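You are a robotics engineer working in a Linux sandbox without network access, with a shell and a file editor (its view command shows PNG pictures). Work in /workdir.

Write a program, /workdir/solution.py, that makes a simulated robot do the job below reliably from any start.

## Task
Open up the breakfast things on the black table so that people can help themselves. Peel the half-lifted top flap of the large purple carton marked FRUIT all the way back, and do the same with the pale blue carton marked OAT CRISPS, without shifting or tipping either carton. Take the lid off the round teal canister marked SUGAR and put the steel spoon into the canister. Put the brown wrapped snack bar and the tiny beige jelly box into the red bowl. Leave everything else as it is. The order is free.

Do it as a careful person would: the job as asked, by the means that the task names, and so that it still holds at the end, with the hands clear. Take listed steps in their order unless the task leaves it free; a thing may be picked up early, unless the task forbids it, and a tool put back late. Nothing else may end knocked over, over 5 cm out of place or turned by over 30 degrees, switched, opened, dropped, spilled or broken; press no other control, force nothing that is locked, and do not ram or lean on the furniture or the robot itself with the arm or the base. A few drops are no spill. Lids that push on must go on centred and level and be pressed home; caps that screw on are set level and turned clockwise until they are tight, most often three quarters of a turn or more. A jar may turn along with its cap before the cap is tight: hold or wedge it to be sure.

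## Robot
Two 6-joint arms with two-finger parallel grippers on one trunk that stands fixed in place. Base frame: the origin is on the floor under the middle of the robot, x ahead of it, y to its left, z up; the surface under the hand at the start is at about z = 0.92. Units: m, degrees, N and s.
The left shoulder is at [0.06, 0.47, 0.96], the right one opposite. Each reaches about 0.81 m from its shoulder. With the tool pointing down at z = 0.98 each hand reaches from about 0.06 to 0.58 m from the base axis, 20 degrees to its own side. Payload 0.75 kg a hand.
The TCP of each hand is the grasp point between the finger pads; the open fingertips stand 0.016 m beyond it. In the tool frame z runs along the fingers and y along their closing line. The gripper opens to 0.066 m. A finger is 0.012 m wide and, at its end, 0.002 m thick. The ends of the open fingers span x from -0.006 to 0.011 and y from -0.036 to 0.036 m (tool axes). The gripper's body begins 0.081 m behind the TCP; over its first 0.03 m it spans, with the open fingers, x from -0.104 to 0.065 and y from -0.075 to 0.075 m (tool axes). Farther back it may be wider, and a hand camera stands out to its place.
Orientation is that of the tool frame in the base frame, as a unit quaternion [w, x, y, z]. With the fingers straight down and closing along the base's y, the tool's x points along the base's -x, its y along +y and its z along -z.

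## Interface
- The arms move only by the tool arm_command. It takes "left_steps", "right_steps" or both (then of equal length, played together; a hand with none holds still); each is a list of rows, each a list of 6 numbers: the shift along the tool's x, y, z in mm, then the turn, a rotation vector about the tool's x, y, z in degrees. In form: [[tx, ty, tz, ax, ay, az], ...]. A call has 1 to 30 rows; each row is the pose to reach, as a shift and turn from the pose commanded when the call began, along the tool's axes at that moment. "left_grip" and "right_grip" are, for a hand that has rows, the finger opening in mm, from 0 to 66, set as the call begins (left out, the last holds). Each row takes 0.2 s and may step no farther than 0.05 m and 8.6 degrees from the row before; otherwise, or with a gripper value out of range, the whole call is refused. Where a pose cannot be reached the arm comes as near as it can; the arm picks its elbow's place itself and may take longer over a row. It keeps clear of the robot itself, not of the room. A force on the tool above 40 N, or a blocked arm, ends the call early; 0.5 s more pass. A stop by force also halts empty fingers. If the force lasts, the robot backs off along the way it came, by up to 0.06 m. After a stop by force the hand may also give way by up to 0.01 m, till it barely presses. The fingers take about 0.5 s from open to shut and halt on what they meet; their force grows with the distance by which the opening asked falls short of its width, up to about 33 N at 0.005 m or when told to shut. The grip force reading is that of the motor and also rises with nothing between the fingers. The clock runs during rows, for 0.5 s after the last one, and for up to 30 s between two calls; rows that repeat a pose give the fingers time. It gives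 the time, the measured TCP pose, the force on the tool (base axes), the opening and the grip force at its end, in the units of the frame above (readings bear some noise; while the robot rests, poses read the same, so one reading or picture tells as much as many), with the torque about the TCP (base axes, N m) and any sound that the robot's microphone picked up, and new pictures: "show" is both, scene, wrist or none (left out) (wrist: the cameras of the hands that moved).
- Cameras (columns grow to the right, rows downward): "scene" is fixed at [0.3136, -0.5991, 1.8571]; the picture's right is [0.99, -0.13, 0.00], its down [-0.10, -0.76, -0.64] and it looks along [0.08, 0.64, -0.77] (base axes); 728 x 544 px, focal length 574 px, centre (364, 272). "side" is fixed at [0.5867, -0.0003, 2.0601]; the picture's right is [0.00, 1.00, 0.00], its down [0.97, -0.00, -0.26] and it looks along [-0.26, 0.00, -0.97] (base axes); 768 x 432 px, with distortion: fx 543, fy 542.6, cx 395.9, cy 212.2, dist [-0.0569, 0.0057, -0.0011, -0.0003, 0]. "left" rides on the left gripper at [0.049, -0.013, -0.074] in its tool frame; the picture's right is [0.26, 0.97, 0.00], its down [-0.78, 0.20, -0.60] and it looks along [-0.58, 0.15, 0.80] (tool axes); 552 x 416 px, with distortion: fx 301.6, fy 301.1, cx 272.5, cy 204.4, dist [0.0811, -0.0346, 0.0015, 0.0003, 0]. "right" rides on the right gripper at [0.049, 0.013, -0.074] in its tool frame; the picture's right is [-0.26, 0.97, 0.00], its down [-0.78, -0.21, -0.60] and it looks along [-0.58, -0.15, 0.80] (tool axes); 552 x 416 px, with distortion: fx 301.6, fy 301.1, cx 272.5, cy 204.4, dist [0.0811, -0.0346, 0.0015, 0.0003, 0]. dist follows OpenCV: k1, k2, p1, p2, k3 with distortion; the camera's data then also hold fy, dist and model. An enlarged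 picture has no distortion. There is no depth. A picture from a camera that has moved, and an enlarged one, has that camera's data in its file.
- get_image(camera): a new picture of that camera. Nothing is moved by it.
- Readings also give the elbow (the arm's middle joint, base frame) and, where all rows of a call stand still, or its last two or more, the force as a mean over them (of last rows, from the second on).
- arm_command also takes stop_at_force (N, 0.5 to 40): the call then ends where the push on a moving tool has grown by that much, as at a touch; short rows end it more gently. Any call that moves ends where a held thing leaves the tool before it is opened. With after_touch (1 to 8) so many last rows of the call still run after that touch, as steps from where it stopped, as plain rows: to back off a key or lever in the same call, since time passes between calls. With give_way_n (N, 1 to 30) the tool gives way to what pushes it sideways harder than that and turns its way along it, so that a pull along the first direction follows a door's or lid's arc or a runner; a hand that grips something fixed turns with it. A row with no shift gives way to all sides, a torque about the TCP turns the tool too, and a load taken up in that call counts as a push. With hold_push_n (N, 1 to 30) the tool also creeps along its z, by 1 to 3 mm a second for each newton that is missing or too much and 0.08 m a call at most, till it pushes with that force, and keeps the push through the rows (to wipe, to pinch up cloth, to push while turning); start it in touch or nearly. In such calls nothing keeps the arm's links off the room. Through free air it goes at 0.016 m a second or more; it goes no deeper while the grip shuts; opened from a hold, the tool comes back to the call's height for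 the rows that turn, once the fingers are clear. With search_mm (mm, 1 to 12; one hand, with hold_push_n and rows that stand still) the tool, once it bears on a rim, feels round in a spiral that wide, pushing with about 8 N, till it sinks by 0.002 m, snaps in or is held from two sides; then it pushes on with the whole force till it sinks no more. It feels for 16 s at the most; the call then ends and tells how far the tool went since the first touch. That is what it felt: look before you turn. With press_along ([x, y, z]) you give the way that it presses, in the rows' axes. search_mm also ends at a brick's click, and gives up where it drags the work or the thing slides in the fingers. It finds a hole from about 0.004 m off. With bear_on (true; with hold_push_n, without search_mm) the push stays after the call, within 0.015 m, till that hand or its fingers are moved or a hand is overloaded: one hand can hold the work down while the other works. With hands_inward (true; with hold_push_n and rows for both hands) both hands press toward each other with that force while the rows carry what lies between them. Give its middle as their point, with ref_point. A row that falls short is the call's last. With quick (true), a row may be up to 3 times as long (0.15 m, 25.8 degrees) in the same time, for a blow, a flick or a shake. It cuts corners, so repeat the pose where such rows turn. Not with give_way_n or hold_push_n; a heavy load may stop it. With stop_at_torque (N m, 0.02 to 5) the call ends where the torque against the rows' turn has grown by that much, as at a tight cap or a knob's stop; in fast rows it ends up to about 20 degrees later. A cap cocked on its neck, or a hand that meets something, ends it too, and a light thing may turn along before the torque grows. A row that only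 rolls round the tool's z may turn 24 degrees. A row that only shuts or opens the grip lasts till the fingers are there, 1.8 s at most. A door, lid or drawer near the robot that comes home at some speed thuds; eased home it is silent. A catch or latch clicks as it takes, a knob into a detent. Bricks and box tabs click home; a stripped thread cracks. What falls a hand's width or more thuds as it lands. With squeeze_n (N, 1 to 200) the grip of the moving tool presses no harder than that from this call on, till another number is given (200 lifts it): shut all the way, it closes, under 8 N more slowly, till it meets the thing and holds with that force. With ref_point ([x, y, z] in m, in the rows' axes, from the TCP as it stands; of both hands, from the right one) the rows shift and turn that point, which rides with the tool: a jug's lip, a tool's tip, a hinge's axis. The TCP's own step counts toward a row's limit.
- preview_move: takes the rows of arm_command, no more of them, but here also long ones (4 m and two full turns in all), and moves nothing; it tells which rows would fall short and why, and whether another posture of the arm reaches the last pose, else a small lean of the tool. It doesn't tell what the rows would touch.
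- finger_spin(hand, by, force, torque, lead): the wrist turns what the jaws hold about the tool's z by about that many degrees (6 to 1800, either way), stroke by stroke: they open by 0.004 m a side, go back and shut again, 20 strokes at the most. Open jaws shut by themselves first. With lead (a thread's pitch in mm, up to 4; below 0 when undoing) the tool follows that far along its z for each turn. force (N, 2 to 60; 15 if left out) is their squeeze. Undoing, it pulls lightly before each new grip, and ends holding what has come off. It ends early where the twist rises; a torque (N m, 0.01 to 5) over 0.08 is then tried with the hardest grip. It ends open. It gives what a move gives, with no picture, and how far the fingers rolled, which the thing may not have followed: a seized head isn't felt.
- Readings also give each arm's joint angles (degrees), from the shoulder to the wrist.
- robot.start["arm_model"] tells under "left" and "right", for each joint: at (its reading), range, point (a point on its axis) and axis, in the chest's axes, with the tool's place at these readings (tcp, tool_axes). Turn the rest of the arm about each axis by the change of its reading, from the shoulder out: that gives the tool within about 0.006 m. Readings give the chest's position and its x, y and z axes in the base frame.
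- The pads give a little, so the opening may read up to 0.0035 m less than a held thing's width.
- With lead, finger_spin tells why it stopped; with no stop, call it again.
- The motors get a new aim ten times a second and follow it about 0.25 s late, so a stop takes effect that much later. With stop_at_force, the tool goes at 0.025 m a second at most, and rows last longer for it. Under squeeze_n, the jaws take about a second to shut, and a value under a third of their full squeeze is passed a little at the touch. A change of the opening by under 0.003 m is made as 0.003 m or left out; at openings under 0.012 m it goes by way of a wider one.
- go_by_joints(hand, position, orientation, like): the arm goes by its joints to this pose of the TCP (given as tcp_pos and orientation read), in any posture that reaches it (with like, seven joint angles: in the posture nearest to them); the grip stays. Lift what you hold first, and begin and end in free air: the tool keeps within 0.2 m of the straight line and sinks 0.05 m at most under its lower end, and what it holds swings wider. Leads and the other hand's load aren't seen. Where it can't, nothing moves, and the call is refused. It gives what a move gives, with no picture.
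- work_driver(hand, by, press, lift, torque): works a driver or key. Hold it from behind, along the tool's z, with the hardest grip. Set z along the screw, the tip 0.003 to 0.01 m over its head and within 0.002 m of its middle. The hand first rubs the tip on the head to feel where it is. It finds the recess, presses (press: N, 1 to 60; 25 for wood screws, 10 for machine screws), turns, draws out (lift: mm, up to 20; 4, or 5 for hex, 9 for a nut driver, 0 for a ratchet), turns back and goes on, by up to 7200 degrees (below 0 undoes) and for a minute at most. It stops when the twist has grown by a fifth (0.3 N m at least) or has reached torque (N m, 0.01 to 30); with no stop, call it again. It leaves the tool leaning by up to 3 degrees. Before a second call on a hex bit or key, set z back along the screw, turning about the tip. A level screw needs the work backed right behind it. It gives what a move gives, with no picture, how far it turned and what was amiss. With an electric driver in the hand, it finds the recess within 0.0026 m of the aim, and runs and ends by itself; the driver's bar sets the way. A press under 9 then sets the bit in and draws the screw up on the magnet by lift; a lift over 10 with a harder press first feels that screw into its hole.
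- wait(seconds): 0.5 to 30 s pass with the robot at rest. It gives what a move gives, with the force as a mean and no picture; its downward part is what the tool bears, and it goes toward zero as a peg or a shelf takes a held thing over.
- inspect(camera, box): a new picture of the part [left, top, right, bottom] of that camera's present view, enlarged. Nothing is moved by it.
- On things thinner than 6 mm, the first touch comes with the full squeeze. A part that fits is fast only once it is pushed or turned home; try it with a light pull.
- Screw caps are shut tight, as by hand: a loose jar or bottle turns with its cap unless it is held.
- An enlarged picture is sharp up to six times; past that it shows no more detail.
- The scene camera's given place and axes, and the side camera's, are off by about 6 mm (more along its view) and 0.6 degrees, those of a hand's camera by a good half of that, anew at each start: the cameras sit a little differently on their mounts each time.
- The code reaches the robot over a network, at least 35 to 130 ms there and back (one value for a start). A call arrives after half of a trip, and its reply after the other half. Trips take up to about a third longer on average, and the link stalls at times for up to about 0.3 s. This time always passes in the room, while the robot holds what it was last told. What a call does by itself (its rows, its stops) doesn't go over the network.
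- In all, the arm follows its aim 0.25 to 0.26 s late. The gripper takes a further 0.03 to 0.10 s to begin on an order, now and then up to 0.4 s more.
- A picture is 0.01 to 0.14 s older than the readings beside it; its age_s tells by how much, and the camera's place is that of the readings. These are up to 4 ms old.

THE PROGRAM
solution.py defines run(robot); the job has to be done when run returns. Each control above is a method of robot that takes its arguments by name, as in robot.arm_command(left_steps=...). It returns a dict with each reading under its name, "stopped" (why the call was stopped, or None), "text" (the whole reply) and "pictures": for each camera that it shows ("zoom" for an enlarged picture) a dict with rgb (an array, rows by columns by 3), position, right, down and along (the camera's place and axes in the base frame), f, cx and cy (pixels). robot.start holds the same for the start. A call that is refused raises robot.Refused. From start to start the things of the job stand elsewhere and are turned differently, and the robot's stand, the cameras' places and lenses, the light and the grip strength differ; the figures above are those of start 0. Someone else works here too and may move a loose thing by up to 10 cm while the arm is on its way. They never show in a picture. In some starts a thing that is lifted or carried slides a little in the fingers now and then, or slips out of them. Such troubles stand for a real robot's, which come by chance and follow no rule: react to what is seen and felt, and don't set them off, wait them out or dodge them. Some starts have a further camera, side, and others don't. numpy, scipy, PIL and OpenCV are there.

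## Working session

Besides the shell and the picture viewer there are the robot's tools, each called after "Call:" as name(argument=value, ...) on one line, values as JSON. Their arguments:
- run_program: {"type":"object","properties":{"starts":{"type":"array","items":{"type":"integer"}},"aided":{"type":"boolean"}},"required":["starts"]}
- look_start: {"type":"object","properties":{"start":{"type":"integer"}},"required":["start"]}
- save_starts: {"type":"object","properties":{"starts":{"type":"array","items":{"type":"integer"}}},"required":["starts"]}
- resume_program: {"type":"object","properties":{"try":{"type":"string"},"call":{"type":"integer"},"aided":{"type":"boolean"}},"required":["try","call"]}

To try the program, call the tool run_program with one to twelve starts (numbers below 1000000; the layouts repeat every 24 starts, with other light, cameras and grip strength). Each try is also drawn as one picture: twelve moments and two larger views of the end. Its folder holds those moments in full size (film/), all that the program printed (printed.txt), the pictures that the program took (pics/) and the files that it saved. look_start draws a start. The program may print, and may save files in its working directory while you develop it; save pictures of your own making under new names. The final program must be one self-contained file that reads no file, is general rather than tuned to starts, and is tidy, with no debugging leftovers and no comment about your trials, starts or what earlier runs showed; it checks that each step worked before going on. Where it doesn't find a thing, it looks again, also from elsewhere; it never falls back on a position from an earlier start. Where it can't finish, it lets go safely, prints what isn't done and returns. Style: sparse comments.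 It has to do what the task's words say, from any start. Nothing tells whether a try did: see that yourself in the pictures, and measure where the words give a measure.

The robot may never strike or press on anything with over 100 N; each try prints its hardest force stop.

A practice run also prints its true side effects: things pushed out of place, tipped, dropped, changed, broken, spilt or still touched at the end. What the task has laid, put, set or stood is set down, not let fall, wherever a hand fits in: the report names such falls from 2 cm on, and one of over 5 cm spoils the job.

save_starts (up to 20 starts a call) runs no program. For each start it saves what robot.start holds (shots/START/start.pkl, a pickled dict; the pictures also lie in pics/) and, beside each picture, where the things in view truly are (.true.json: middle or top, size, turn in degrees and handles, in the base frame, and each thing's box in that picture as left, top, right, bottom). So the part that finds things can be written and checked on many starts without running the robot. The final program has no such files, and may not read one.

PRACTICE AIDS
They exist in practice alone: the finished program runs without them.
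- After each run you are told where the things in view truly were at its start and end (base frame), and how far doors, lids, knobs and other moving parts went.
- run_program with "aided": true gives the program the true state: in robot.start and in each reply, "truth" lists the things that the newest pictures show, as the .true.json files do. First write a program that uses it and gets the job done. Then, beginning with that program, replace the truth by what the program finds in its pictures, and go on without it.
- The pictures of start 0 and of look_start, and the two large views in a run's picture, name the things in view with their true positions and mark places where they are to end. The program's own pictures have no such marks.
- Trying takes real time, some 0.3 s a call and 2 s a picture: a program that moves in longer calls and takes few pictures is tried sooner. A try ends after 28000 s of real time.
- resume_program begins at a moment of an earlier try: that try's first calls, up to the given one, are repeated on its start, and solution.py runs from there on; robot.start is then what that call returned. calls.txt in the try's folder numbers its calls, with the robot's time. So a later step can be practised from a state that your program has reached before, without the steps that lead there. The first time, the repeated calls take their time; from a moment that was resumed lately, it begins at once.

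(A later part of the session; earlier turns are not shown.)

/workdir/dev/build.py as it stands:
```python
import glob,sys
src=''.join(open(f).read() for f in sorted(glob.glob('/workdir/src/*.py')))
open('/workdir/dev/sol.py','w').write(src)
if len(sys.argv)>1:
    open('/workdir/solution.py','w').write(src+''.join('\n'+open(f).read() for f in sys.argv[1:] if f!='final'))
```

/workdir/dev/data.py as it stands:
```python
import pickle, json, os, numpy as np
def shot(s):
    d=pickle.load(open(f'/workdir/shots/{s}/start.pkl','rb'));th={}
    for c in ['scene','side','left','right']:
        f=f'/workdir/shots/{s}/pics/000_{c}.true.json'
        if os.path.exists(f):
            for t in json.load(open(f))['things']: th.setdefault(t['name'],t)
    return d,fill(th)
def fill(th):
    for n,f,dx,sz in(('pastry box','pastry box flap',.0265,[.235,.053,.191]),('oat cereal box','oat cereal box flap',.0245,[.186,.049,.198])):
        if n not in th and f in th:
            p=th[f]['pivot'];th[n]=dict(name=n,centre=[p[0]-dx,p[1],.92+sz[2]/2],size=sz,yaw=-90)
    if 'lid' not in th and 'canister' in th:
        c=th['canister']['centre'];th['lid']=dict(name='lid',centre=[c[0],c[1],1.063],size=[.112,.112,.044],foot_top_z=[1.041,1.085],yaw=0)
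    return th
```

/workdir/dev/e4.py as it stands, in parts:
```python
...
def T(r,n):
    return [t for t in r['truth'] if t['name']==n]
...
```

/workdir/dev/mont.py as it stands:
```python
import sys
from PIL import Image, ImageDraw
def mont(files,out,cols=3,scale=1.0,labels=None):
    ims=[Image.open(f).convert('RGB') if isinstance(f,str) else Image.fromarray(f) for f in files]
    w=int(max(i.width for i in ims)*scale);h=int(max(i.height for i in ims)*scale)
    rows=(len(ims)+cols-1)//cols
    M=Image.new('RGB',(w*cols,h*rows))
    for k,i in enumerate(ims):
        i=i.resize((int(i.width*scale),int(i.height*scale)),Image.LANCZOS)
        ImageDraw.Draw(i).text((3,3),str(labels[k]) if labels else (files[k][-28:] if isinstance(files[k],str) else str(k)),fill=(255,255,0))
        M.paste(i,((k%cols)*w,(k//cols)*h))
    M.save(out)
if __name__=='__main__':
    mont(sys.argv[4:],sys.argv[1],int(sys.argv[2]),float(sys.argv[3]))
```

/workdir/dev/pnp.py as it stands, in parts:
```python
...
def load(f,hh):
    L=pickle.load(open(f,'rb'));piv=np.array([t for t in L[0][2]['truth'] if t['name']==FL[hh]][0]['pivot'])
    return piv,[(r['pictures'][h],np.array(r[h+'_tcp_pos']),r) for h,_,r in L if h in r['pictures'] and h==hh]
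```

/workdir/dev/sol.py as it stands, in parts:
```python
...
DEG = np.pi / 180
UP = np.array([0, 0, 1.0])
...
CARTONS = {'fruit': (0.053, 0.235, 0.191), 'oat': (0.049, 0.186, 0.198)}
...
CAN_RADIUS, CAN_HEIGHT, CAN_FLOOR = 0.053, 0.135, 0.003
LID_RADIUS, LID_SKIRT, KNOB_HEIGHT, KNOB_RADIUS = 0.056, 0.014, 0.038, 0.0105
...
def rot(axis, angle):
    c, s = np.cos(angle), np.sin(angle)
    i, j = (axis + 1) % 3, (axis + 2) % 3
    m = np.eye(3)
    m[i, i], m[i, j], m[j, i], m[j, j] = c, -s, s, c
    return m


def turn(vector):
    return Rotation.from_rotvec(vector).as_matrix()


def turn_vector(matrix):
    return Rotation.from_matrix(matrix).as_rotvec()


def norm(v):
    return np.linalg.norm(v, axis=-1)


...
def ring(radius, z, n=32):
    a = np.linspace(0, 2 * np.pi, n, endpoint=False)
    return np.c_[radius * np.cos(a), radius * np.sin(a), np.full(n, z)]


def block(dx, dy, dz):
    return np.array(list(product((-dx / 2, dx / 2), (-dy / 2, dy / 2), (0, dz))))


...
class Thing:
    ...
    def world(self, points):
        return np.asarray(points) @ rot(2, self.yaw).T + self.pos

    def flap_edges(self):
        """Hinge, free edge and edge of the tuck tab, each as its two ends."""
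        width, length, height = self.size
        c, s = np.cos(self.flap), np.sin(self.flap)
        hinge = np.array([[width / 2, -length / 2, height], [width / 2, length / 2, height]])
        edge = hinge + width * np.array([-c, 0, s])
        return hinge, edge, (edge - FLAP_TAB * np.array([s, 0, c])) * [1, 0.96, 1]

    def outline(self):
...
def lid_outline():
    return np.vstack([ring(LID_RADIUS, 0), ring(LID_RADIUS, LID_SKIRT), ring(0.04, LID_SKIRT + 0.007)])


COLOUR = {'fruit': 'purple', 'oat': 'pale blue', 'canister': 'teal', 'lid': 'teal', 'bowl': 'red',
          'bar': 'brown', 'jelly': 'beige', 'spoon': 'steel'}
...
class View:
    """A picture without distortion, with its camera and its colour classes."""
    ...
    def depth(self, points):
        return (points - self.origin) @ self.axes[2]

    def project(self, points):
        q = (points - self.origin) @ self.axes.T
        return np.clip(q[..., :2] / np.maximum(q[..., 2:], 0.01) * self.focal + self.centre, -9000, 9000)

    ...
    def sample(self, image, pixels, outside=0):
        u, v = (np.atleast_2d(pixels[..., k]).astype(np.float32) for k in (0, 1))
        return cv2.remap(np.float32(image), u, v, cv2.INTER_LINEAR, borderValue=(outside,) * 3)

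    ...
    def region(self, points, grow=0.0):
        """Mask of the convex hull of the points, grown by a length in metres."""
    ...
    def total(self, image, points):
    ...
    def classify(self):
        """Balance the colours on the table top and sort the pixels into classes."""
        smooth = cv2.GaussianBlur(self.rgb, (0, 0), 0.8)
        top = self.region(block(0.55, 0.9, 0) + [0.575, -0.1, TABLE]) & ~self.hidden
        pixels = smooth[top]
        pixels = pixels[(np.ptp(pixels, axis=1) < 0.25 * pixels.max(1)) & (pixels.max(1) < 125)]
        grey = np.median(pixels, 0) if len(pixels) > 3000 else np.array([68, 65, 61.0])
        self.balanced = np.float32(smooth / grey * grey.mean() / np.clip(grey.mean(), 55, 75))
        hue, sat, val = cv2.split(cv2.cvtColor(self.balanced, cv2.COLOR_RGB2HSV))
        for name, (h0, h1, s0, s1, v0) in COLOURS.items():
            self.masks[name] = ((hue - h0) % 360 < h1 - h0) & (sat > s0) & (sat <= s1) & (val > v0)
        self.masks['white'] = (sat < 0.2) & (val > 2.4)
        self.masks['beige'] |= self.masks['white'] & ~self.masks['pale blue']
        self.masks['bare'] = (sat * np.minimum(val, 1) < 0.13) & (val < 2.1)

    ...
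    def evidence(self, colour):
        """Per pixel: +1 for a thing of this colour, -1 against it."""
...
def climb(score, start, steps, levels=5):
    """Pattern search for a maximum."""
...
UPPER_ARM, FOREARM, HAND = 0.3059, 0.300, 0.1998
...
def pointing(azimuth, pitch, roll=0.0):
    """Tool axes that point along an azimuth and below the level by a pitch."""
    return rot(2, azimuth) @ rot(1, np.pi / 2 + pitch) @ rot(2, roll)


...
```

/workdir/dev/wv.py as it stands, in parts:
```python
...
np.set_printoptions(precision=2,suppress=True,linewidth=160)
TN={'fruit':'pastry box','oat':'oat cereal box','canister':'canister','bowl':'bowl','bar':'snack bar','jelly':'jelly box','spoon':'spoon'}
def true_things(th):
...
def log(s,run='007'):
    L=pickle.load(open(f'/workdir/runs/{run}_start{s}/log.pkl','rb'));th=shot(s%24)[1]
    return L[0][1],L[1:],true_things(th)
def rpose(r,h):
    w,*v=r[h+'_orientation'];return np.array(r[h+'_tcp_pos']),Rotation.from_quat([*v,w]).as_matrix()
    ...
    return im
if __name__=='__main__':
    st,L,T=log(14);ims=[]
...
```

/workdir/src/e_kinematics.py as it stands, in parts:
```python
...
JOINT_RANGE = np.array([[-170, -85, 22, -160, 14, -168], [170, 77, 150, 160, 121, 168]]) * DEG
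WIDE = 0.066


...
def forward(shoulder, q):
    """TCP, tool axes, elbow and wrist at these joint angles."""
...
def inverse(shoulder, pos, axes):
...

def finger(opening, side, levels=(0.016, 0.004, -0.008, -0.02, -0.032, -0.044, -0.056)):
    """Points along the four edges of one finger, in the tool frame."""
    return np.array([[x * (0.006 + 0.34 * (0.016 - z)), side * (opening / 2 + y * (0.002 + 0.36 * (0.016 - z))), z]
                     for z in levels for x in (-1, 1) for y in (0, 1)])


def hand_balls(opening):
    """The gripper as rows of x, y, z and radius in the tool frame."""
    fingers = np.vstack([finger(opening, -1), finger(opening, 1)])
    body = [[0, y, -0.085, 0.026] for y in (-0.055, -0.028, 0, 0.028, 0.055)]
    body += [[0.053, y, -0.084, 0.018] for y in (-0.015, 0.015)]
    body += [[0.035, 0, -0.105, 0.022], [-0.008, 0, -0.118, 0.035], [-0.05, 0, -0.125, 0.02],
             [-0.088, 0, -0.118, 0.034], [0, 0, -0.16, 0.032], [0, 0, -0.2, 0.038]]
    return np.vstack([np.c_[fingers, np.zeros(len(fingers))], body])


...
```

View /workdir/view/m.png

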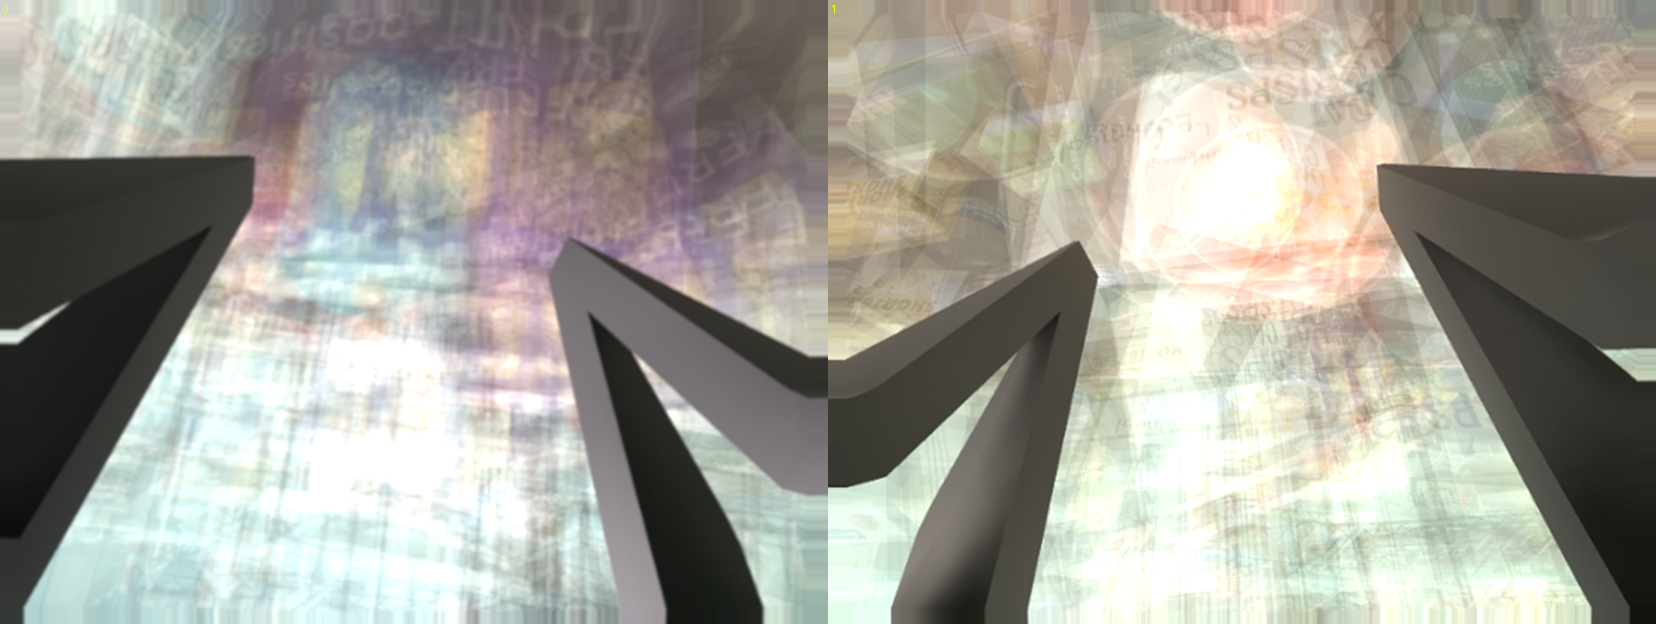

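```bash
cd /workdir && cat > dev/fing2.py <<'EOF'
from wv import *
import glob
D=[]
for f in sorted(glob.glob('runs/007_*/log.pkl'))+sorted(glob.glob('runs/005_*/log.pkl')):
    L=pickle.load(open(f,'rb'))
    for h in('left','right'):
        rs=[[x for x in e if isinstance(x,dict)][0] for e in L if e[0]==h];rs=[r for r in rs if h in r['pictures']]
        m=np.mean([View(r['pictures'][h]).rgb for r in rs],0);v=View(rs[0]['pictures'][h]);p,R=rpose(rs[0],h)
        v.origin=R.T@(v.origin-p);v.axes=v.axes@R;v.rgb=cv2.GaussianBlur(np.sqrt(np.float32(m)),(0,0),.7);D.append((f,h,v,rs[0][h+'_opening']))
def segs(g,w):
    xa,xb,xc,xd,yd,t=g;out=[]
    for s in(-1,1):
        A=np.array([xa,w/2,.016]);B=np.array([xb,w/2,.016]);B2=B+[0,t,0];C=np.array([xc,w/2,-.04]);Dd=np.array([xd,w/2+yd,-.02])
        for a,b,n in((A,C,25),(A,B,10),(B2,Dd,25)):
            out.append((np.linspace(a,b,n+4)[2:-2]*[1,s,1],np.tile((b-a)*[1,s,1],(n,1))))
    return np.vstack([o[0] for o in out]),np.vstack([o[1] for o in out])
def pr(v,P,m): return v.project((P-m[:3])@turn(m[3:]))
g=np.array([-.006,.006,-.02,.018,.013,.002]);M=np.zeros((len(D),6))
for k,(f,h,v,w) in enumerate(D):
    P,Tg=segs(g,w);G=np.sqrt((cv2.Sobel(v.rgb,-1,1,0)**2+cv2.Sobel(v.rgb,-1,0,1)**2).sum(2));G=cv2.GaussianBlur(G,(0,0),2)
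    grid=np.array(list(product(*[np.arange(-.012,.0121,.001)]*3)))
    M[k,:3]=grid[v.sample(G,v.project(P[None]-grid[:,None])).sum(1).argmax()]
for reach in(16,10,6,4,2,2):
    obs=[]
    for k,(f,h,v,w) in enumerate(D):
        P,Tg=segs(g,w);uv=pr(v,P,M[k]);t=pr(v,P+Tg*.01,M[k])-uv;n=t[:,::-1]*[1,-1]/norm(t)[:,None]
        s=np.arange(-reach-.5,reach+.6,.25);pro=v.sample(v.rgb,uv[:,None]+n[:,None]*s[:,None]);gr=norm(pro[:,4:]-pro[:,:-4])
        ok=(uv>25).all(1)&(uv<[527,391]).all(1);obs.append((uv+n*s[2:-2][gr.argmax(1)][:,None],n,ok))
    def res(x):
        g=x[:6];M=x[6:].reshape(-1,6)
        return np.concatenate([np.r_[(((pr(v,segs(g,w)[0],m)-o[0])*o[1]).sum(1))[o[2]],m[:3]/.0035*.3,m[3:]/.006*.3] for (f,h,v,w),m,o in zip(D,M,obs)])
    x=least_squares(res,np.r_[g,M.ravel()],loss='soft_l1',f_scale=.5,x_scale=.001).x;g=x[:6];M=x[6:].reshape(-1,6)
    print(reach,g*1000,np.median(abs(res(x))),np.percentile(abs(res(x)),90))
for (f,h,v,w),m in zip(D,M): print(f[5:18],h,w,m[:3]*1000,m[3:]/DEG)
print(M[:,:3].std(0)*1000,M[::2,:3].mean(0)*1000,M[1::2,:3].mean(0)*1000)
pickle.dump({(f,h):m for (f,h,v,w),m in zip(D,M)},open('dev/mounts.pkl','wb'))
EOF
PYTHONPATH=dev python3 dev/fing2.py
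```

```text
Traceback (most recent call last):
  File "/workdir/dev/fing2.py", line 1, in <module>
    from wv import *
  File "/workdir/dev/wv.py", line 2, in <module>
    from sol import *
  File "/workdir/dev/sol.py", line 5, in <module>
    import cv2
ModuleNotFoundError: No module named 'cv2'
```

```bash
cd /workdir && python3 dev/fing2.py
```

```text
16 [ -1.23   9.74 -10.78  18.75   0.45  -6.62] 0.333769967691925 3.2200428492630273
10 [ -2.18   8.67 -11.49  18.5    5.2   -2.82] 0.3238823556126309 3.7485924178090664
6 [ -2.31   7.99 -11.49  17.45   9.13   0.61] 0.21809183728458487 1.0171331416875857
4 [ -2.33   7.65 -11.48  17.2    9.63   1.77] 0.20191660933549954 0.5816426177016583
2 [ -2.33   7.63 -11.46  17.28   9.37   1.76] 0.21445184112217097 0.5362024143996347
2 [ -2.33   7.54 -11.45  17.15   9.76   2.01] 0.21471178074872196 0.5287504756635603
007_start0/lo left 0.066 [-0.66 -0.4  -1.78] [ 2.6  -0.45  0.46]
007_start0/lo right 0.066 [ 3.36 -1.15  3.91] [-1.57  0.58 -0.59]
007_start14/l left 0.066 [-4.82  1.59  2.85] [ 1.59 -0.2   0.44]
007_start14/l right 0.066 [-0.21 -3.6  -0.15] [-1.52  0.11 -0.77]
007_start19/l left 0.0659 [ 1.01 -1.74 -6.55] [2.03 0.06 0.79]
007_start19/l right 0.0659 [ 3.71 -3.18 -0.8 ] [-1.36  0.24 -0.35]
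007_start22/l left 0.066 [-2.81  1.68  3.01] [ 1.47 -0.26  0.51]
007_start22/l right 0.066 [-0.46 -3.91  1.89] [-1.11  0.15 -0.45]
007_start5/lo left 0.0659 [-3.32  5.55  5.26] [1.09 0.13 0.17]
007_start5/lo right 0.0659 [  5.65   8.01 -24.13] [-2.83 -0.03 -0.44]
007_start9/lo left 0.066 [ 1.84 -2.99 -6.39] [2.57 0.09 0.82]
007_start9/lo right 0.066 [-4.27 -3.11  0.33] [-1.55 -0.64 -0.6 ]
005_start0/lo left 0.066 [-0.75 -0.78 -1.91] [ 2.59 -0.52  0.57]
005_start0/lo right 0.066 [ 7.92  2.06 -4.92] [-3.26  1.56 -1.84]
005_start21/l left 0.0659 [ 0.74 -1.71 -1.  ] [2.21 0.16 0.81]
005_start21/l right 0.0659 [ 0.04  0.84 -4.08] [-2.02 -0.23 -1.11]
005_start7/lo left 0.0659 [-0.23 -0.54 -1.4 ] [ 1.88 -0.03  0.88]
005_start7/lo right 0.0659 [-4.26 -2.56 -5.59] [-2.68 -0.28 -5.39]
[3.37 3.12 6.31] [-1.    0.07 -0.88] [ 1.28 -0.73 -3.73]
```

```bash
cd /workdir && python3 - <<'EOF'
s=open('dev/fing2.py').read()
s=s.replace("xa,xb,xc,xd,yd,t=g;","xa,xb,xc,xd,yd,t,yc,ya,za=g;")
s=s.replace("A=np.array([xa,w/2,.016]);B=np.array([xb,w/2,.016])","A=np.array([xa,w/2+ya,za]);B=np.array([xb,w/2+ya,za])").replace("C=np.array([xc,w/2,-.04])","C=np.array([xc,w/2+yc,-.04])")
s=s.replace("g=np.array([-.006,.006,-.02,.018,.013,.002])","g=np.array([-.003,.0075,-.014,.017,.011,.002,.002,0,.016])").replace("g=x[:6];M=x[6:]","g=x[:9];M=x[9:]").replace("(16,10,6,4,2,2)","(16,16,12,8,6,4,2,2)")
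open('dev/fing2.py','w').write(s)
EOF
python3 dev/fing2.py
```

```text
16 [  1.85  10.86 -15.14  17.34  12.2    2.37   2.23  -2.24  10.48] 0.15887022044670968 0.36473761518991055
16 [  3.46  12.08 -12.86  17.71  10.18   2.52   1.06  -3.33   6.91] 0.16114554869320763 0.3583667038246208
12 [  2.58  11.36 -14.23  17.33  11.47   2.55   1.75  -2.73   8.57] 0.1903650781811408 0.32623838998676036
8 [ 6.71 14.68 -7.53 19.1   5.39  2.43 -1.63 -5.46  0.95] 0.17732612771736772 0.32454092871117074
6 [  3.94  12.49 -12.    17.98   9.21   2.51   0.65  -3.65   5.95] 0.18421468739144126 0.33597228770955556
4 [  2.03  10.93 -15.12  17.16  12.11   2.55   2.21  -2.37   9.55] 0.1840384110019051 0.33105013140262934
2 [  3.72  12.28 -12.42  17.8    9.86   2.54   0.84  -3.49   6.44] 0.18915447973301514 0.3308522005450442
2 [  4.1   12.64 -11.58  18.08   8.88   2.3    0.42  -3.73   5.75] 0.19763445926609063 0.31729956482168875
007_start0/lo left 0.066 [-0.16  0.29 -1.37] [ 0.82 -0.5  -0.27]
007_start0/lo right 0.066 [ 3.62 -1.91  3.85] [0.21 0.07 0.24]
007_start14/l left 0.066 [-3.77  2.3   2.8 ] [ 0.12  0.49 -0.1 ]
007_start14/l right 0.066 [ 0.45 -4.11 -0.23] [-0.24  0.09 -0.27]
007_start19/l left 0.0659 [ 1.37 -1.11 -5.59] [-0.08  0.01 -0.06]
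007_start19/l right 0.0659 [ 4.01 -3.62 -0.68] [-0.04 -0.29  0.25]
007_start22/l left 0.066 [-1.99  2.45  2.9 ] [-0.21  0.07 -0.14]
007_start22/l right 0.066 [ 0.15 -4.45  1.69] [0.22 0.04 0.11]
007_start5/lo left 0.0659 [-2.28  6.08  4.83] [ 0.05  0.58 -0.24]
007_start5/lo right 0.0659 [-2.35 -1.17 -1.14] [-0.24 -0.04  0.03]
007_start9/lo left 0.066 [ 2.11 -2.35 -5.44] [ 0.49 -0.16 -0.05]
007_start9/lo right 0.066 [-3.38 -3.74  0.34] [-0.09 -0.19 -0.02]
005_start0/lo left 0.066 [-0.26 -0.11 -1.49] [ 0.8  -0.59 -0.17]
005_start0/lo right 0.066 [ 3.61 -1.93  4.17] [0.02 0.19 0.08]
005_start21/l left 0.0659 [ 1.13 -0.92 -0.45] [ 0.22  0.06 -0.01]
005_start21/l right 0.0659 [ 0.48  0.21 -3.46] [-0.17 -0.32 -0.33]
005_start7/lo left 0.0659 [ 0.28  0.16 -1.03] [ 0.01 -0.01  0.11]
005_start7/lo right 0.0659 [-2.82 -1.86 -0.18] [-0.15  0.08 -0.34]
[2.34 2.56 2.93] [-0.4   0.75 -0.54] [ 0.42 -2.51  0.49]
```

```bash
cd /workdir && python3 - <<'EOF'
s=open('dev/fing2.py').read()
s=s.replace("yc,ya,za=g;","yc,ya,za=g;za=.016;ya=0;").replace("g=np.array([-.003,.0075,-.014,.017,.011,.002,.002,0,.016])","g=np.array([-.0017,.008,-.02,.017,.013,.0026,.005,0,.016])").replace("(16,16,12,8,6,4,2,2)","(8,4,2,2)")
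open('dev/fing2.py','w').write(s)
EOF
python3 dev/fing2.py | sed -n '4,7p;$p'
```

```text
2 [    -1.61      8.03    -21.12     15.53     17.53      2.74      5.27 -33694.    -1469.57] 0.21030162968216198 0.31566293064641926
007_start0/lo left 0.066 [-0.08 -1.27 -1.47] [ 0.7  -0.49 -0.31]
007_start0/lo right 0.066 [ 4.02 -0.41  4.42] [0.28 0.05 0.24]
007_start14/l left 0.066 [-4.38  1.    3.23] [ 0.02  0.44 -0.15]
[2.65 2.21 3.28] [-0.46 -0.78 -0.51] [ 0.48 -1.16  0.67]
```

```bash
cd /workdir
python3 - <<'EOF'
s=open('/workdir/src/e_kinematics.py').read()
a=s.index('def finger(');b=s.index('def hand_balls')
s=s[:a]+'''def finger(opening, side, depths=np.arange(7) * 0.012):
    """Points along the four long edges of one finger, in the tool frame, by their depth behind its tip."""
    return np.array([[TIP_X + sign * (0.0048 + flare * d), side * (opening / 2 + y + splay * d), TIP_Z - d]
                     for d in depths for sign in (-1, 1) for flare, y, splay in ((0.348, 0, 0.094), (0.21, 0.0027, 0.41))])


'''+s[b:]
s=s.replace("WIDE = 0.066\n","WIDE, TIP_X, TIP_Z = 0.066, 0.0032, 0.016\n")
open('/workdir/src/e_kinematics.py','w').write(s)
EOF
python3 dev/build.py
cat > dev/truecam.py <<'EOF'
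from wv import *
import copy
MOUNT=pickle.load(open('dev/mounts.pkl','rb'))
def edge_parts(t,origin):
    if t.name in CARTONS:
        b=block(*t.size);out=[(b,'a'),(np.vstack(t.flap_edges()),'a')]
        if origin[0]<t.pos[0]-.06: out.append((b[:4],'f'))
        return out
    if t.name=='canister':
        return [(np.vstack([ring(CAN_RADIUS,0),ring(CAN_RADIUS,CAN_HEIGHT)]),'a'),(lid_outline()+UP*(CAN_HEIGHT-LID_SKIRT),'a')]
    return [(t.outline(),'a')]
def samples(v,t,others,spacing=6):
    hid=v.hidden.copy()
    for o in others:
        if norm(o.pos-v.origin)<norm(t.pos-v.origin)+.0: hid|=v.region(o.world(o.outline()),.004)
    parts=[(t.world(p),c) for p,c in edge_parts(t,v.origin)];P=[];N=[]
    for p,c in parts:
        if v.depth(p).min()<.03: continue
        m=hid.copy()
        for p2,c2 in parts:
            if p2 is not p and c2==c: m|=v.region(p2)
        uv=v.project(p);idx=cv2.convexHull(np.float32(uv),returnPoints=False)[:,0];idx=np.r_[idx,idx[0]]
        d=np.diff(uv[idx],axis=0);L=np.r_[0,np.cumsum(norm(d))];s=np.arange(spacing/2,L[-1],max(spacing,L[-1]/150));k=np.searchsorted(L,s)-1
        X=p[idx[k]]+((s-L[k])/norm(d)[k])[:,None]*(p[idx[k+1]]-p[idx[k]]);n=d[k,::-1]*[1,-1]/norm(d)[k,None]
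        u=v.project(X);ok=(v.sample(m,u+3*n,1)[0]<.1)&(v.sample(hid,u-3*n,1)[0]<.1)
        P.append(X[ok]);N.append(n[ok])
    return (np.vstack(P),np.vstack(N)) if P else (np.zeros((0,3)),np.zeros((0,2)))
def edges(v,uv,n,reach):
    s=np.arange(-reach-.75,reach+.8,.25);t=n[:,::-1]*[1,-1];pro=sum(v.sample(v.tone,(uv+k*t)[:,None]+n[:,None]*s[:,None]) for k in(-2,0,2))/3
    g=norm(pro[:,6:]-pro[:,:-6]);s=s[3:-3];k=(g*np.exp(-.5*(s/reach)**2)).argmax(1)
    return uv+n*s[k][:,None],(g.max(1)>.35)&(k>0)&(k<len(s)-1)
def mounted(r,h,m):
    v=View(r['pictures'][h]);p,R=rpose(r,h);v.tcp=p;v.R=R
    v.origin=p+R@(m[:3]+turn(m[3:])@(R.T@(v.origin-p)));v.axes=v.axes@R@turn(m[3:]).T@R.T
    for s in(-1,1): v.hidden|=v.region(finger(WIDE,s)@R.T+p,.0015)
    v.tone=cv2.GaussianBlur(np.sqrt(v.rgb),(0,0),.7);v.classify();return v
def moved(v,d):
    w=copy.copy(v);E=turn(d[:3]);w.origin=v.tcp+E@(v.origin-v.tcp)+d[3:];w.axes=v.axes@E.T;return w
def fitview(v,T,d,names=('fruit','oat','canister','bowl','jelly')):
    d0=d.copy()
    for reach in(12,8,5,3,2):
        w=moved(v,d);S=[samples(w,T[n],[o for o in T.values() if o.name not in(n,'spoon')]) for n in names if n in T]
        P=np.vstack([s[0] for s in S]);N=np.vstack([s[1] for s in S])
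        if len(P)<30: return None
        tg,ok=edges(w,w.project(P),N,reach)
        f=lambda x:np.r_[((moved(v,x).project(P[ok])-tg[ok])*N[ok]).sum(1),(x-d0)[:3]/.03,(x-d0)[3:]/.01]
        o=least_squares(f,d,loss='cauchy',f_scale=reach/4,x_scale=.01);d=o.x
    J=o.jac;return d,np.median(abs(f(d))),ok.sum(),np.sqrt(np.diag(np.linalg.inv(J.T@J)))
if __name__=='__main__':
  OUT={}
  for s in(0,5,9,14,19,22):
    st,L,T=log(s)
    for h in('left','right'):
        rs=[r for hh,r,n in L if hh==h];V=[mounted(r,h,MOUNT[(f'runs/007_start{s}/log.pkl',h)]) for r in rs]
        W=[{n:v.evidence(COLOUR[n])*~v.hidden for n in T if n in('fruit','canister','bowl','jelly','bar')} for v in V]
        S=np.array([.06,.47 if h=='left' else -.47,.96]);Q=[inverse(S,v.tcp,v.R) for v in V]
        def dv(k,x):
            p,R=forward(S,Q[k]+np.r_[x[0],0,x[1],x[2],x[3],x[4]])[:2];return np.r_[turn_vector(R@V[k].R.T),x[5:8]]
        def sc(x):
            tot=0
            for k,v in enumerate(V):
                w=moved(v,dv(k,x));tot+=sum(w.total(W[k][n],T[n].world(T[n].outline())) for n in W[k] if w.depth(T[n].pos)>.1)
            return tot
        x,_=climb(sc,np.zeros(8),[.02]*5+[.004]*3,3);out=[]
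        for k,v in enumerate(V):
            o=fitview(v,T,dv(k,x))
            if o: out.append((k,Q[k],*o))
        OUT[s,h]=out;D=np.array([o[2] for o in out])
        print(s,h,len(out),'rot',D[:,:3].mean(0)/DEG,D[:,:3].std(0)/DEG,'tr',D[:,3:].mean(0)*1000,D[:,3:].std(0)*1000,'res %.2f'%np.median([o[3] for o in out]),flush=True)
  pickle.dump(OUT,open('dev/truecam.pkl','wb'))
EOF
time python3 dev/truecam.py
```

```text
0 left 15 rot [-0.92 -0.74  1.41] [0.45 0.63 0.45] tr [-2.02 -1.18 -2.05] [1.51 1.5  2.22] res 0.26
0 right 15 rot [-0.06  2.7   2.61] [1.22 0.85 1.86] tr [ 0.76 -4.33 -3.81] [4.23 5.11 3.09] res 0.18
5 left 15 rot [ 0.43  0.3  -2.39] [0.75 0.91 0.88] tr [-2.4   0.79 -3.58] [4.58 1.8  2.93] res 0.32
5 right 15 rot [-3.08  1.69 -0.19] [2.03 1.56 1.26] tr [ 2.89 -1.53 -5.81] [3.92 5.37 5.19] res 0.26
9 left 15 rot [ 4.68 -2.08 -0.55] [0.47 1.77 1.34] tr [ 3.31  1.94 -6.69] [3.63 2.62 4.69] res 0.25
9 right 14 rot [ 3.16  1.91 -0.86] [0.83 1.04 1.32] tr [-3.3   0.48 -1.32] [3.39 2.38 4.89] res 0.24
14 left 15 rot [ 2.18 -2.68  1.48] [0.85 1.17 1.99] tr [-1.8  -4.17 -2.46] [3.99 6.3  4.66] res 0.26
14 right 15 rot [ 2.02 -1.87  0.08] [0.76 1.03 1.47] tr [-1.73  2.2   3.2 ] [2.54 5.49 3.04] res 0.27
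19 left 15 rot [-2.3  -0.31  2.13] [0.52 0.65 0.57] tr [-2.15  0.14 -1.49] [1.3  1.53 2.66] res 0.25
19 right 15 rot [ 1.4   0.52 -2.02] [0.22 0.52 0.27] tr [-0.74  0.08 -1.14] [1.78 1.37 2.9 ] res 0.24
22 left 15 rot [ 1.81 -0.78 -2.18] [0.53 1.4  0.53] tr [ 2.59  1.86 -2.07] [3.97 2.18 3.45] res 0.28
22 right 15 rot [-1.24 -0.25  0.15] [0.22 1.11 1.39] tr [-1.46  1.97 -3.66] [4.89 3.31 3.31] res 0.28
real	0m29.837s
user	0m29.862s
sys	0m0.508s
```

```bash
cd /workdir && cat > dev/errmodel.py <<'EOF'
from wv import *
OUT=pickle.load(open('dev/truecam.pkl','rb'))
def torques(S,q):
    p,R,e,w=forward(S,q);pts=[((S+e)/2,.8),((e+w)/2,.8),(w+.08*R[:,2],.9)]
    W=rot(2,q[0]);ax=W[:,1];F=(w-e)/FOREARM;a4=np.cross(F,R[:,2]);a4/=norm(a4)
    t=lambda o,a,k:sum(np.cross(c-o,-UP*m*9.8)@a for c,m in pts[k:])
    return np.array([0,t(S,ax,0),t(e,ax,1),t(w,F,2),t(w,a4,2),0])
def model(name,S,q,x):
    p0,R0=forward(S,q)[:2];dq=x[:6].copy()
    if 'g' in name: dq=dq+torques(S,q)*x[12:18]
    p,R=forward(S,q+dq)[:2]
    if 'n' in name: p=p0
    if 't' in name: p=p+x[6:9]
    if 'm' in name: p=p+R@x[9:12]
    return np.r_[turn_vector(R@R0.T),p-p0]
for name in('j','nt','ntm','jt','jtm','jg','jtg'):
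    RR=[];X=[]
    for (s,h),out in OUT.items():
        S=np.array([.06,.47 if h=='left' else -.47,.96])
        out=[o for o in out if o[3]<.4 and o[4]>80]
        f=lambda x:np.array([(model(name,S,o[1],x)-o[2]) for o in out])
        sg=np.array([np.hypot(o[5],[.003]*3+[.001]*3) for o in out])
        x=least_squares(lambda x:np.r_[(f(x)/sg).ravel(),x/np.r_[[.1]*6,[.02]*6,[.03]*6]],np.zeros(18),loss='cauchy',x_scale=.01).x
        RR.append(f(x));X.append(x)
        if name in('jt',): print(s,h,len(out),x[:6]/DEG,x[6:9]*1000)
    RR=abs(np.vstack(RR))*np.r_[[1/DEG]*3,[1000]*3];print(name,'med',np.median(RR,0),'p90',np.percentile(RR,90,0))
    if 'g' in name: print(np.array(X)[:,13:17].T/DEG)
EOF
python3 dev/errmodel.py
```

```text
j med [0.15 0.26 0.2  1.   1.35 1.12] p90 [0.4  0.92 0.96 3.62 5.47 4.29]
nt med [0.13 0.21 0.15 1.08 1.06 1.5 ] p90 [0.4  0.83 0.83 4.24 4.8  7.05]
ntm med [0.13 0.21 0.15 0.68 0.71 1.51] p90 [0.4  0.83 0.83 3.98 4.75 7.33]
0 left 14 [ 0.4  -0.19  0.2  -0.06 -1.05 -1.22] [-4.64 -2.15 -2.25]
0 right 10 [-1.47 -0.49  0.38  3.69  1.17 -4.08] [ 4.19 -0.56 -2.39]
5 left 10 [ 0.95 -0.11 -0.27 -2.12  1.14  3.59] [ 1.78 -1.61 -2.43]
5 right 11 [ 0.23  0.41 -0.55 -1.71  3.76 -0.65] [ 9.56  5.74 -2.49]
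9 left 15 [-0.49 -0.49  0.82  4.65  1.47  1.28] [  2.12 -10.58  -3.31]
9 right 11 [-1.32 -0.39  0.5   4.16 -0.65 -0.08] [-1.02 -2.69 -0.68]
14 left 15 [-0.73 -0.64  0.07  4.38 -0.36 -1.26] [-4.72 -9.5  -7.15]
14 right 14 [-0.62 -0.79  0.44  1.98 -2.47 -1.09] [-5.06 -1.13 -3.47]
19 left 15 [ 0.32 -0.81  0.79 -0.64 -1.63 -2.36] [-2.54  0.13 -2.99]
19 right 15 [-0.22 -0.19  0.36  0.09 -0.55  2.2 ] [-1.19  1.33 -1.24]
22 left 13 [-0.07 -0.42  0.49  1.04  0.27  2.56] [ 2.18 -2.32 -1.25]
22 right 14 [ 0.2  -0.04 -0.31 -1.12  1.15 -0.09] [ 1.17  2.67 -3.04]
jt med [0.13 0.22 0.17 0.82 0.69 0.86] p90 [0.4  0.81 0.89 3.05 3.45 4.13]
jtm med [0.12 0.21 0.15 0.57 0.61 0.92] p90 [0.41 0.79 0.84 2.82 3.39 3.9 ]
jg med [0.1  0.21 0.18 0.96 1.2  0.84] p90 [0.51 0.96 0.96 3.55 5.04 4.44]
[[ 0.1  -0.19 -0.01 -0.03 -0.14  0.05  0.05  0.15  0.06 -0.03 -0.02  0.04]
 [-0.17 -0.28 -0.09 -0.29 -0.04 -0.33  0.34 -0.17 -0.34 -0.17  0.02  0.63]
 [-0.25 -0.83 -0.35 -0.25 -1.18  0.1  -1.42  0.3  -0.05 -0.51 -0.84 -0.1 ]
 [ 0.    2.05 -0.28  0.86 -0.8  -0.07 -0.05 -0.41  0.8  -0.03 -0.11 -0.5 ]]
jtg med [0.1  0.2  0.15 0.74 0.62 0.72] p90 [0.39 0.79 0.89 3.16 3.71 4.37]
[[ 0.02 -0.04  0.   -0.04 -0.02  0.01  0.01  0.07  0.07 -0.08  0.01  0.07]
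 [-0.26 -0.04 -0.06  0.06 -0.06 -0.42 -0.16 -0.17 -0.1  -0.18 -0.06  0.32]
 [-0.45 -0.66 -0.18  0.53 -0.32 -0.41 -0.14 -0.09 -0.07 -0.58 -0.32  0.15]
 [ 0.14  0.33 -0.28  0.9  -0.45  0.25  0.11 -0.34  0.18 -0.23 -0.2  -0.14]]
```

```bash
cd /workdir && cat > dev/errmodel2.py <<'EOF'
from truecam import *
import os
OUT=pickle.load(open('dev/truecam.pkl','rb'))
if not os.path.exists('dev/obs.pkl'):
  OBS={}
  for s in(0,5,9,14,19,22):
    st,L,T=log(s)
    for h in('left','right'):
        rs=[r for hh,r,n in L if hh==h];OBS[s,h]=[]
        for k,q,d,res,n,sg in OUT[s,h]:
            v=mounted(rs[k],h,MOUNT[(f'runs/007_start{s}/log.pkl',h)]);w=moved(v,d)
            S=[samples(w,T[n],[o for o in T.values() if o.name not in(n,'spoon')]) for n in('fruit','oat','canister','bowl','jelly') if n in T]
            P=np.vstack([x[0] for x in S]);N=np.vstack([x[1] for x in S]);tg,ok=edges(w,w.project(P),N,2)
            ok&=abs(((w.project(P)-tg)*N).sum(1))<1
            for a in('rgb','tone','masks','balanced','hidden'): setattr(v,a,None)
            if ok.mean()>.6: OBS[s,h].append((q,v,P[ok],N[ok],tg[ok],rs[k][h+'_force'],k))
  pickle.dump(OBS,open('dev/obs.pkl','wb'))
OBS=pickle.load(open('dev/obs.pkl','rb'))
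def torques(S,q):
    p,R,e,w=forward(S,q);pts=[((S+e)/2,.8),((e+w)/2,.8),(w+.08*R[:,2],.9)]
    W=rot(2,q[0]);ax=W[:,1];F=(w-e)/FOREARM;a4=np.cross(F,R[:,2]);a4/=norm(a4)
    t=lambda o,a,k:sum(np.cross(c-o,-UP*m*9.8)@a for c,m in pts[k:])
    return np.array([0,t(S,ax,0),t(e,ax,1),t(w,F,2),t(w,a4,2),0])
def model(name,S,q,x,tq,sg):
    p0,R0=forward(S,q)[:2];dq=x[:6].copy()
    if 'g' in name: dq=dq+tq*x[12:18]
    if 'b' in name: dq=dq+sg*x[12:18]
    if 's' in name: dq=dq+np.sin(q-[0,0,1.3,0,1.3,0])*x[12:18]
    p,R=forward(S,q+dq)[:2]
    if 'n' in name: p=p0
    if 'w' in name: p=forward(S,q+x[18:24])[0]
    if 't' in name: p=p+x[6:9]
    if 'm' in name: p=p+R@x[9:12]
    if 'r' in name: R=R@turn(x[24:27]*.2)
    return np.r_[turn_vector(R@R0.T),p-p0]
if __name__=='__main__':
 for name in sys.argv[1:]:
    RR=[];X=[]
    for (s,h),out in OBS.items():
        S=np.array([.06,.47 if h=='left' else -.47,.96]);TQ=[torques(S,o[0]) for o in out];Q=[o[1] for o in OUT[s,h]];K={o[0]:i for i,o in enumerate(OUT[s,h])}
        SG=[np.sign(Q[K[o[6]]]-Q[K[o[6]]-1]) for o in out]
        f=lambda x:np.concatenate([((moved(o[1],model(name,S,o[0],x,tq,sg)).project(o[2][::3])-o[4][::3])*o[3][::3]).sum(1) for o,tq,sg in zip(out,TQ,SG)])
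        x=least_squares(lambda x:np.r_[f(x),x/np.r_[[.05]*6,[.01]*6,[.02]*6,[.05]*6,[.02]*3]],np.zeros(27),loss='soft_l1',x_scale=.01,max_nfev=15).x
        RR.append(abs(f(x)));X.append(x)
    print(name,'med',np.median(np.concatenate(RR)).round(2),'p90',np.percentile(np.concatenate(RR),90).round(2),np.array([np.median(r) for r in RR]),flush=True)
    pickle.dump(np.array(X),open(f'dev/x_{name}.pkl','wb'))
EOF
(python3 dev/errmodel2.py j; python3 dev/errmodel2.py jt jtm jtmr jtg jts & python3 dev/errmodel2.py ntm jw jwt jtb jm; wait) 2>&1
```

```text
j med 0.66 p90 2.02 [0.59 0.67 0.45 1.51 0.99 0.8  0.64 0.77 0.51 0.52 0.62 0.6 ]
jt med 0.46 p90 1.38 [0.4  0.43 0.42 0.44 0.55 0.48 0.51 0.42 0.38 0.52 0.48 0.44]
ntm med 0.69 p90 2.58 [0.46 0.94 0.79 1.15 1.27 1.18 0.97 0.9  0.39 0.47 0.5  0.53]
jtm med 0.42 p90 1.31 [0.37 0.39 0.4  0.41 0.54 0.49 0.5  0.45 0.33 0.4  0.42 0.43]
jw med 0.58 p90 1.76 [0.49 0.54 0.45 1.1  0.75 0.73 0.62 0.7  0.45 0.52 0.51 0.57]
jtmr med 0.42 p90 1.27 [0.38 0.39 0.41 0.41 0.48 0.45 0.49 0.47 0.33 0.39 0.42 0.43]
jwt med 0.45 p90 1.29 [0.4  0.41 0.43 0.43 0.52 0.44 0.51 0.44 0.38 0.5  0.46 0.43]
jtg med 0.46 p90 1.51 [0.41 0.39 0.39 0.44 0.56 0.45 0.98 0.44 0.38 0.47 0.48 0.39]
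jtb med 0.44 p90 1.33 [0.4  0.4  0.41 0.38 0.57 0.52 0.5  0.44 0.37 0.46 0.42 0.43]
jts med 0.44 p90 1.31 [0.41 0.39 0.39 0.44 0.58 0.46 0.5  0.45 0.37 0.46 0.46 0.44]
jm med 0.57 p90 1.73 [0.52 0.58 0.42 0.99 0.97 0.55 0.61 0.66 0.45 0.44 0.56 0.55]
```

```bash
cd /workdir
cat > dev/shape.py <<'EOF'
from errmodel2 import *
X=pickle.load(open('dev/x_jt.pkl','rb'))
def calviews(s,h):
    st,L,T=log(s);S=np.array([.06,.47 if h=='left' else -.47,.96]);x=X[list(OBS).index((s,h))]
    for hh,r,n in L:
        if hh==h:
            v=mounted(r,h,MOUNT[(f'runs/007_start{s}/log.pkl',h)]);yield moved(v,model('jt',S,inverse(S,v.tcp,v.R),x,0,0)),T,n
def patch(v,t,U,V,O,nu,nv,res):
    b,a=np.meshgrid((np.arange(nv)-nv/2+.5)*res,(np.arange(nu)-nu/2+.5)*res,indexing='ij')
    P=O+a[...,None]*U+b[...,None]*V;uv=v.project(P)
    return np.uint8(np.clip(v.sample(v.rgb,uv),0,255))
if __name__=='__main__':
    for ((s,h),o),x in zip(OBS.items(),X):
        S=np.array([.06,.47 if h=='left' else -.47,.96]);sg=1 if h=='left' else -1
        print(s,h,x[:6]/DEG,x[6:9]*1000,*[model('jt',S,inverse(S,np.array(p),pointing(a,pi*DEG)),x,0,0)[3:]*1000 for p,a,pi in(([.3,.47*sg,1.158],0,90),([.4,.25*sg,.95],-.5*sg,90))])
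    ims=[]
    for s in(0,9,14,19,22):
        for v,T,n in calviews(s,'left'):
            t=T['canister'];c=t.pos+UP*.15;d=c-v.origin;el=np.degrees(np.arcsin(-d[2]/norm(d)));uv=v.project(c)
            if n=='canister' and not v.hidden[int(np.clip(uv[1],0,415)),int(np.clip(uv[0],0,551))]:
                U=np.cross(d,UP);U/=norm(U);im=patch(v,t,U,-UP,t.pos+UP*.14,390,240,1/3000).copy()
                for z in range(-30,40,10): cv2.line(im,(0,120-z*3),(12 if z else 30,120-z*3),(255,255,0))
                for y in range(-60,70,10): cv2.line(im,(195+y*3,0),(195+y*3,8 if y else 20),(255,255,0))
                ims.append((el,norm(d),im))
    ims.sort(key=lambda x:x[0]);ims=ims[:5]+ims[-1:]
    mont([i[2] for i in ims],'view/m.png',3,1.2,['%.0f %.2f'%i[:2] for i in ims])
EOF
python3 dev/shape.py
```

```text
0 left [ 0.03 -0.05 -0.12 -0.07 -0.73 -1.57] [-2.36  0.53 -2.51] [ 0.26  0.41 -1.68] [ 0.3  -1.24 -1.55]
0 right [-1.18 -0.41  0.42  3.59  1.3  -3.77] [ 5.94 -1.3  -0.81] [-0.69  5.66 -0.81] [-1.44 -1.56  0.36]
5 left [ 0.76  0.07 -0.21 -2.17  0.93  3.41] [ 2.27  0.94 -0.6 ] [-0.35 -3.04  0.31] [-0.52  0.49  0.13]
5 right [ 0.55  0.03 -0.08 -1.54  3.63 -0.39] [12.21  2.77 -2.86] [-0.17 -0.03 -2.16] [ 2.74 -5.07 -2.25]
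9 left [-1.41  0.31 -0.32  4.49  2.22  0.53] [ 7.06 -3.22 -2.29] [ 1.09  5.68 -1.32] [ 5.12  4.33 -2.19]
9 right [-1.34 -0.14  0.18  4.37 -0.54 -0.15] [-0.76 -3.58 -0.69] [ 0.42  5.25 -0.5 ] [-2.29  1.31 -0.11]
14 left [-1.3  -0.1  -0.25  4.3  -0.33 -1.72] [-1.93 -3.8  -4.27] [-0.59  4.97 -2.06] [ 3.17 -1.14 -1.75]
14 right [-0.66 -0.66  0.05  1.94 -2.3  -1.01] [-6.26 -0.48 -5.48] [-0.6   3.19 -2.61] [-0.45  5.18 -0.69]
19 left [ 0.12 -0.46  0.01 -0.54 -1.12 -2.48] [-2.22  1.34 -4.2 ] [ 0.09  0.03 -2.24] [ 0.58 -1.6  -0.93]
19 right [-0.14 -0.25  0.54  0.21 -0.51  2.41] [-0.02  0.57  0.75] [-0.08  0.69 -0.88] [-0.65 -0.15 -0.17]
22 left [-0.34 -0.22  0.2   1.09  0.45  2.34] [ 3.1  -1.11 -1.22] [ 0.39  1.09 -1.26] [ 1.64  1.32 -0.63]
22 right [ 0.26  0.02 -0.4  -1.02  1.2  -0.05] [ 1.96  1.84 -3.62] [-1.41 -0.43 -1.67] [ 1.03 -0.64 -1.72]
```

View /workdir/view/m.png

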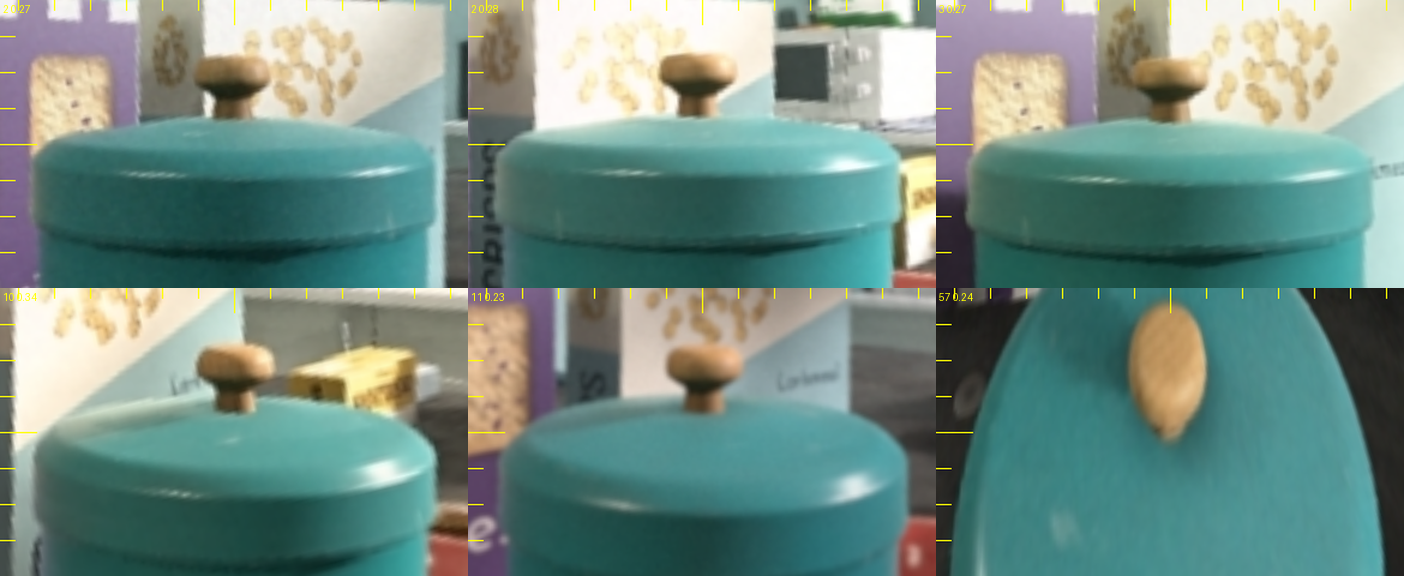

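```bash
cd /workdir && cat > dev/shape2.py <<'EOF'
from shape import *
def ticks(im,k):
    im=im.copy();H,W=im.shape[:2]
    for z in range(-100,101,10):
        cv2.line(im,(0,int(H/2-z*k)),(8 if z else 20,int(H/2-z*k)),(255,255,0));cv2.line(im,(int(W/2+z*k),0),(int(W/2+z*k),8 if z else 20),(255,255,0))
    return im
C={'spoon':[],'bar':[],'bowl':[],'spoon_s':[],'bar_s':[]}
for s in(0,5,9,14,19,22):
  for h in('left','right'):
    for v,T,n in calviews(s,h):
        for nm in(('spoon',) if h=='left' else('bar','bowl')):
            t=T[nm];P=t.world(t.outline());hid=v.hidden.copy()
            for o in T.values():
                if o is not t and norm(o.pos-v.origin)<norm(t.pos-v.origin): hid|=v.region(o.world(o.outline()))
            if v.sample(hid,v.project(P),1).max()>0 or v.depth(P).min()<.05: continue
            d=t.pos-v.origin;el=np.degrees(np.arcsin(-d[2]/norm(d)));R=rot(2,t.yaw);side=abs(d@R[:,1])/norm(d)
            if nm=='bowl':
                U=np.cross(d,UP);U/=norm(U);C[nm].append((el,norm(d),ticks(patch(v,t,U,-UP,t.pos+UP*.025,630,240,1/3000),3)))
            else:
                C[nm].append((side,norm(d),ticks(patch(v,t,R[:,0],-R[:,1],t.pos+UP*.01,630,240,1/3000),3)))
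                C[nm+'_s'].append((-side,norm(d),ticks(patch(v,t,R[:,0],-UP,t.pos,630,240,1/3000),3)))
ims=[]
for k,l in C.items():
    l.sort(key=lambda x:x[0]+(x[1]>.33)*9*(k!='bowl'));ims+=l[:2]
mont([i[2] for i in ims],'view/m.png',2,1,['%.2f %.2f'%i[:2] for i in ims])
EOF
python3 dev/shape2.py
```

```text
(no output)
```

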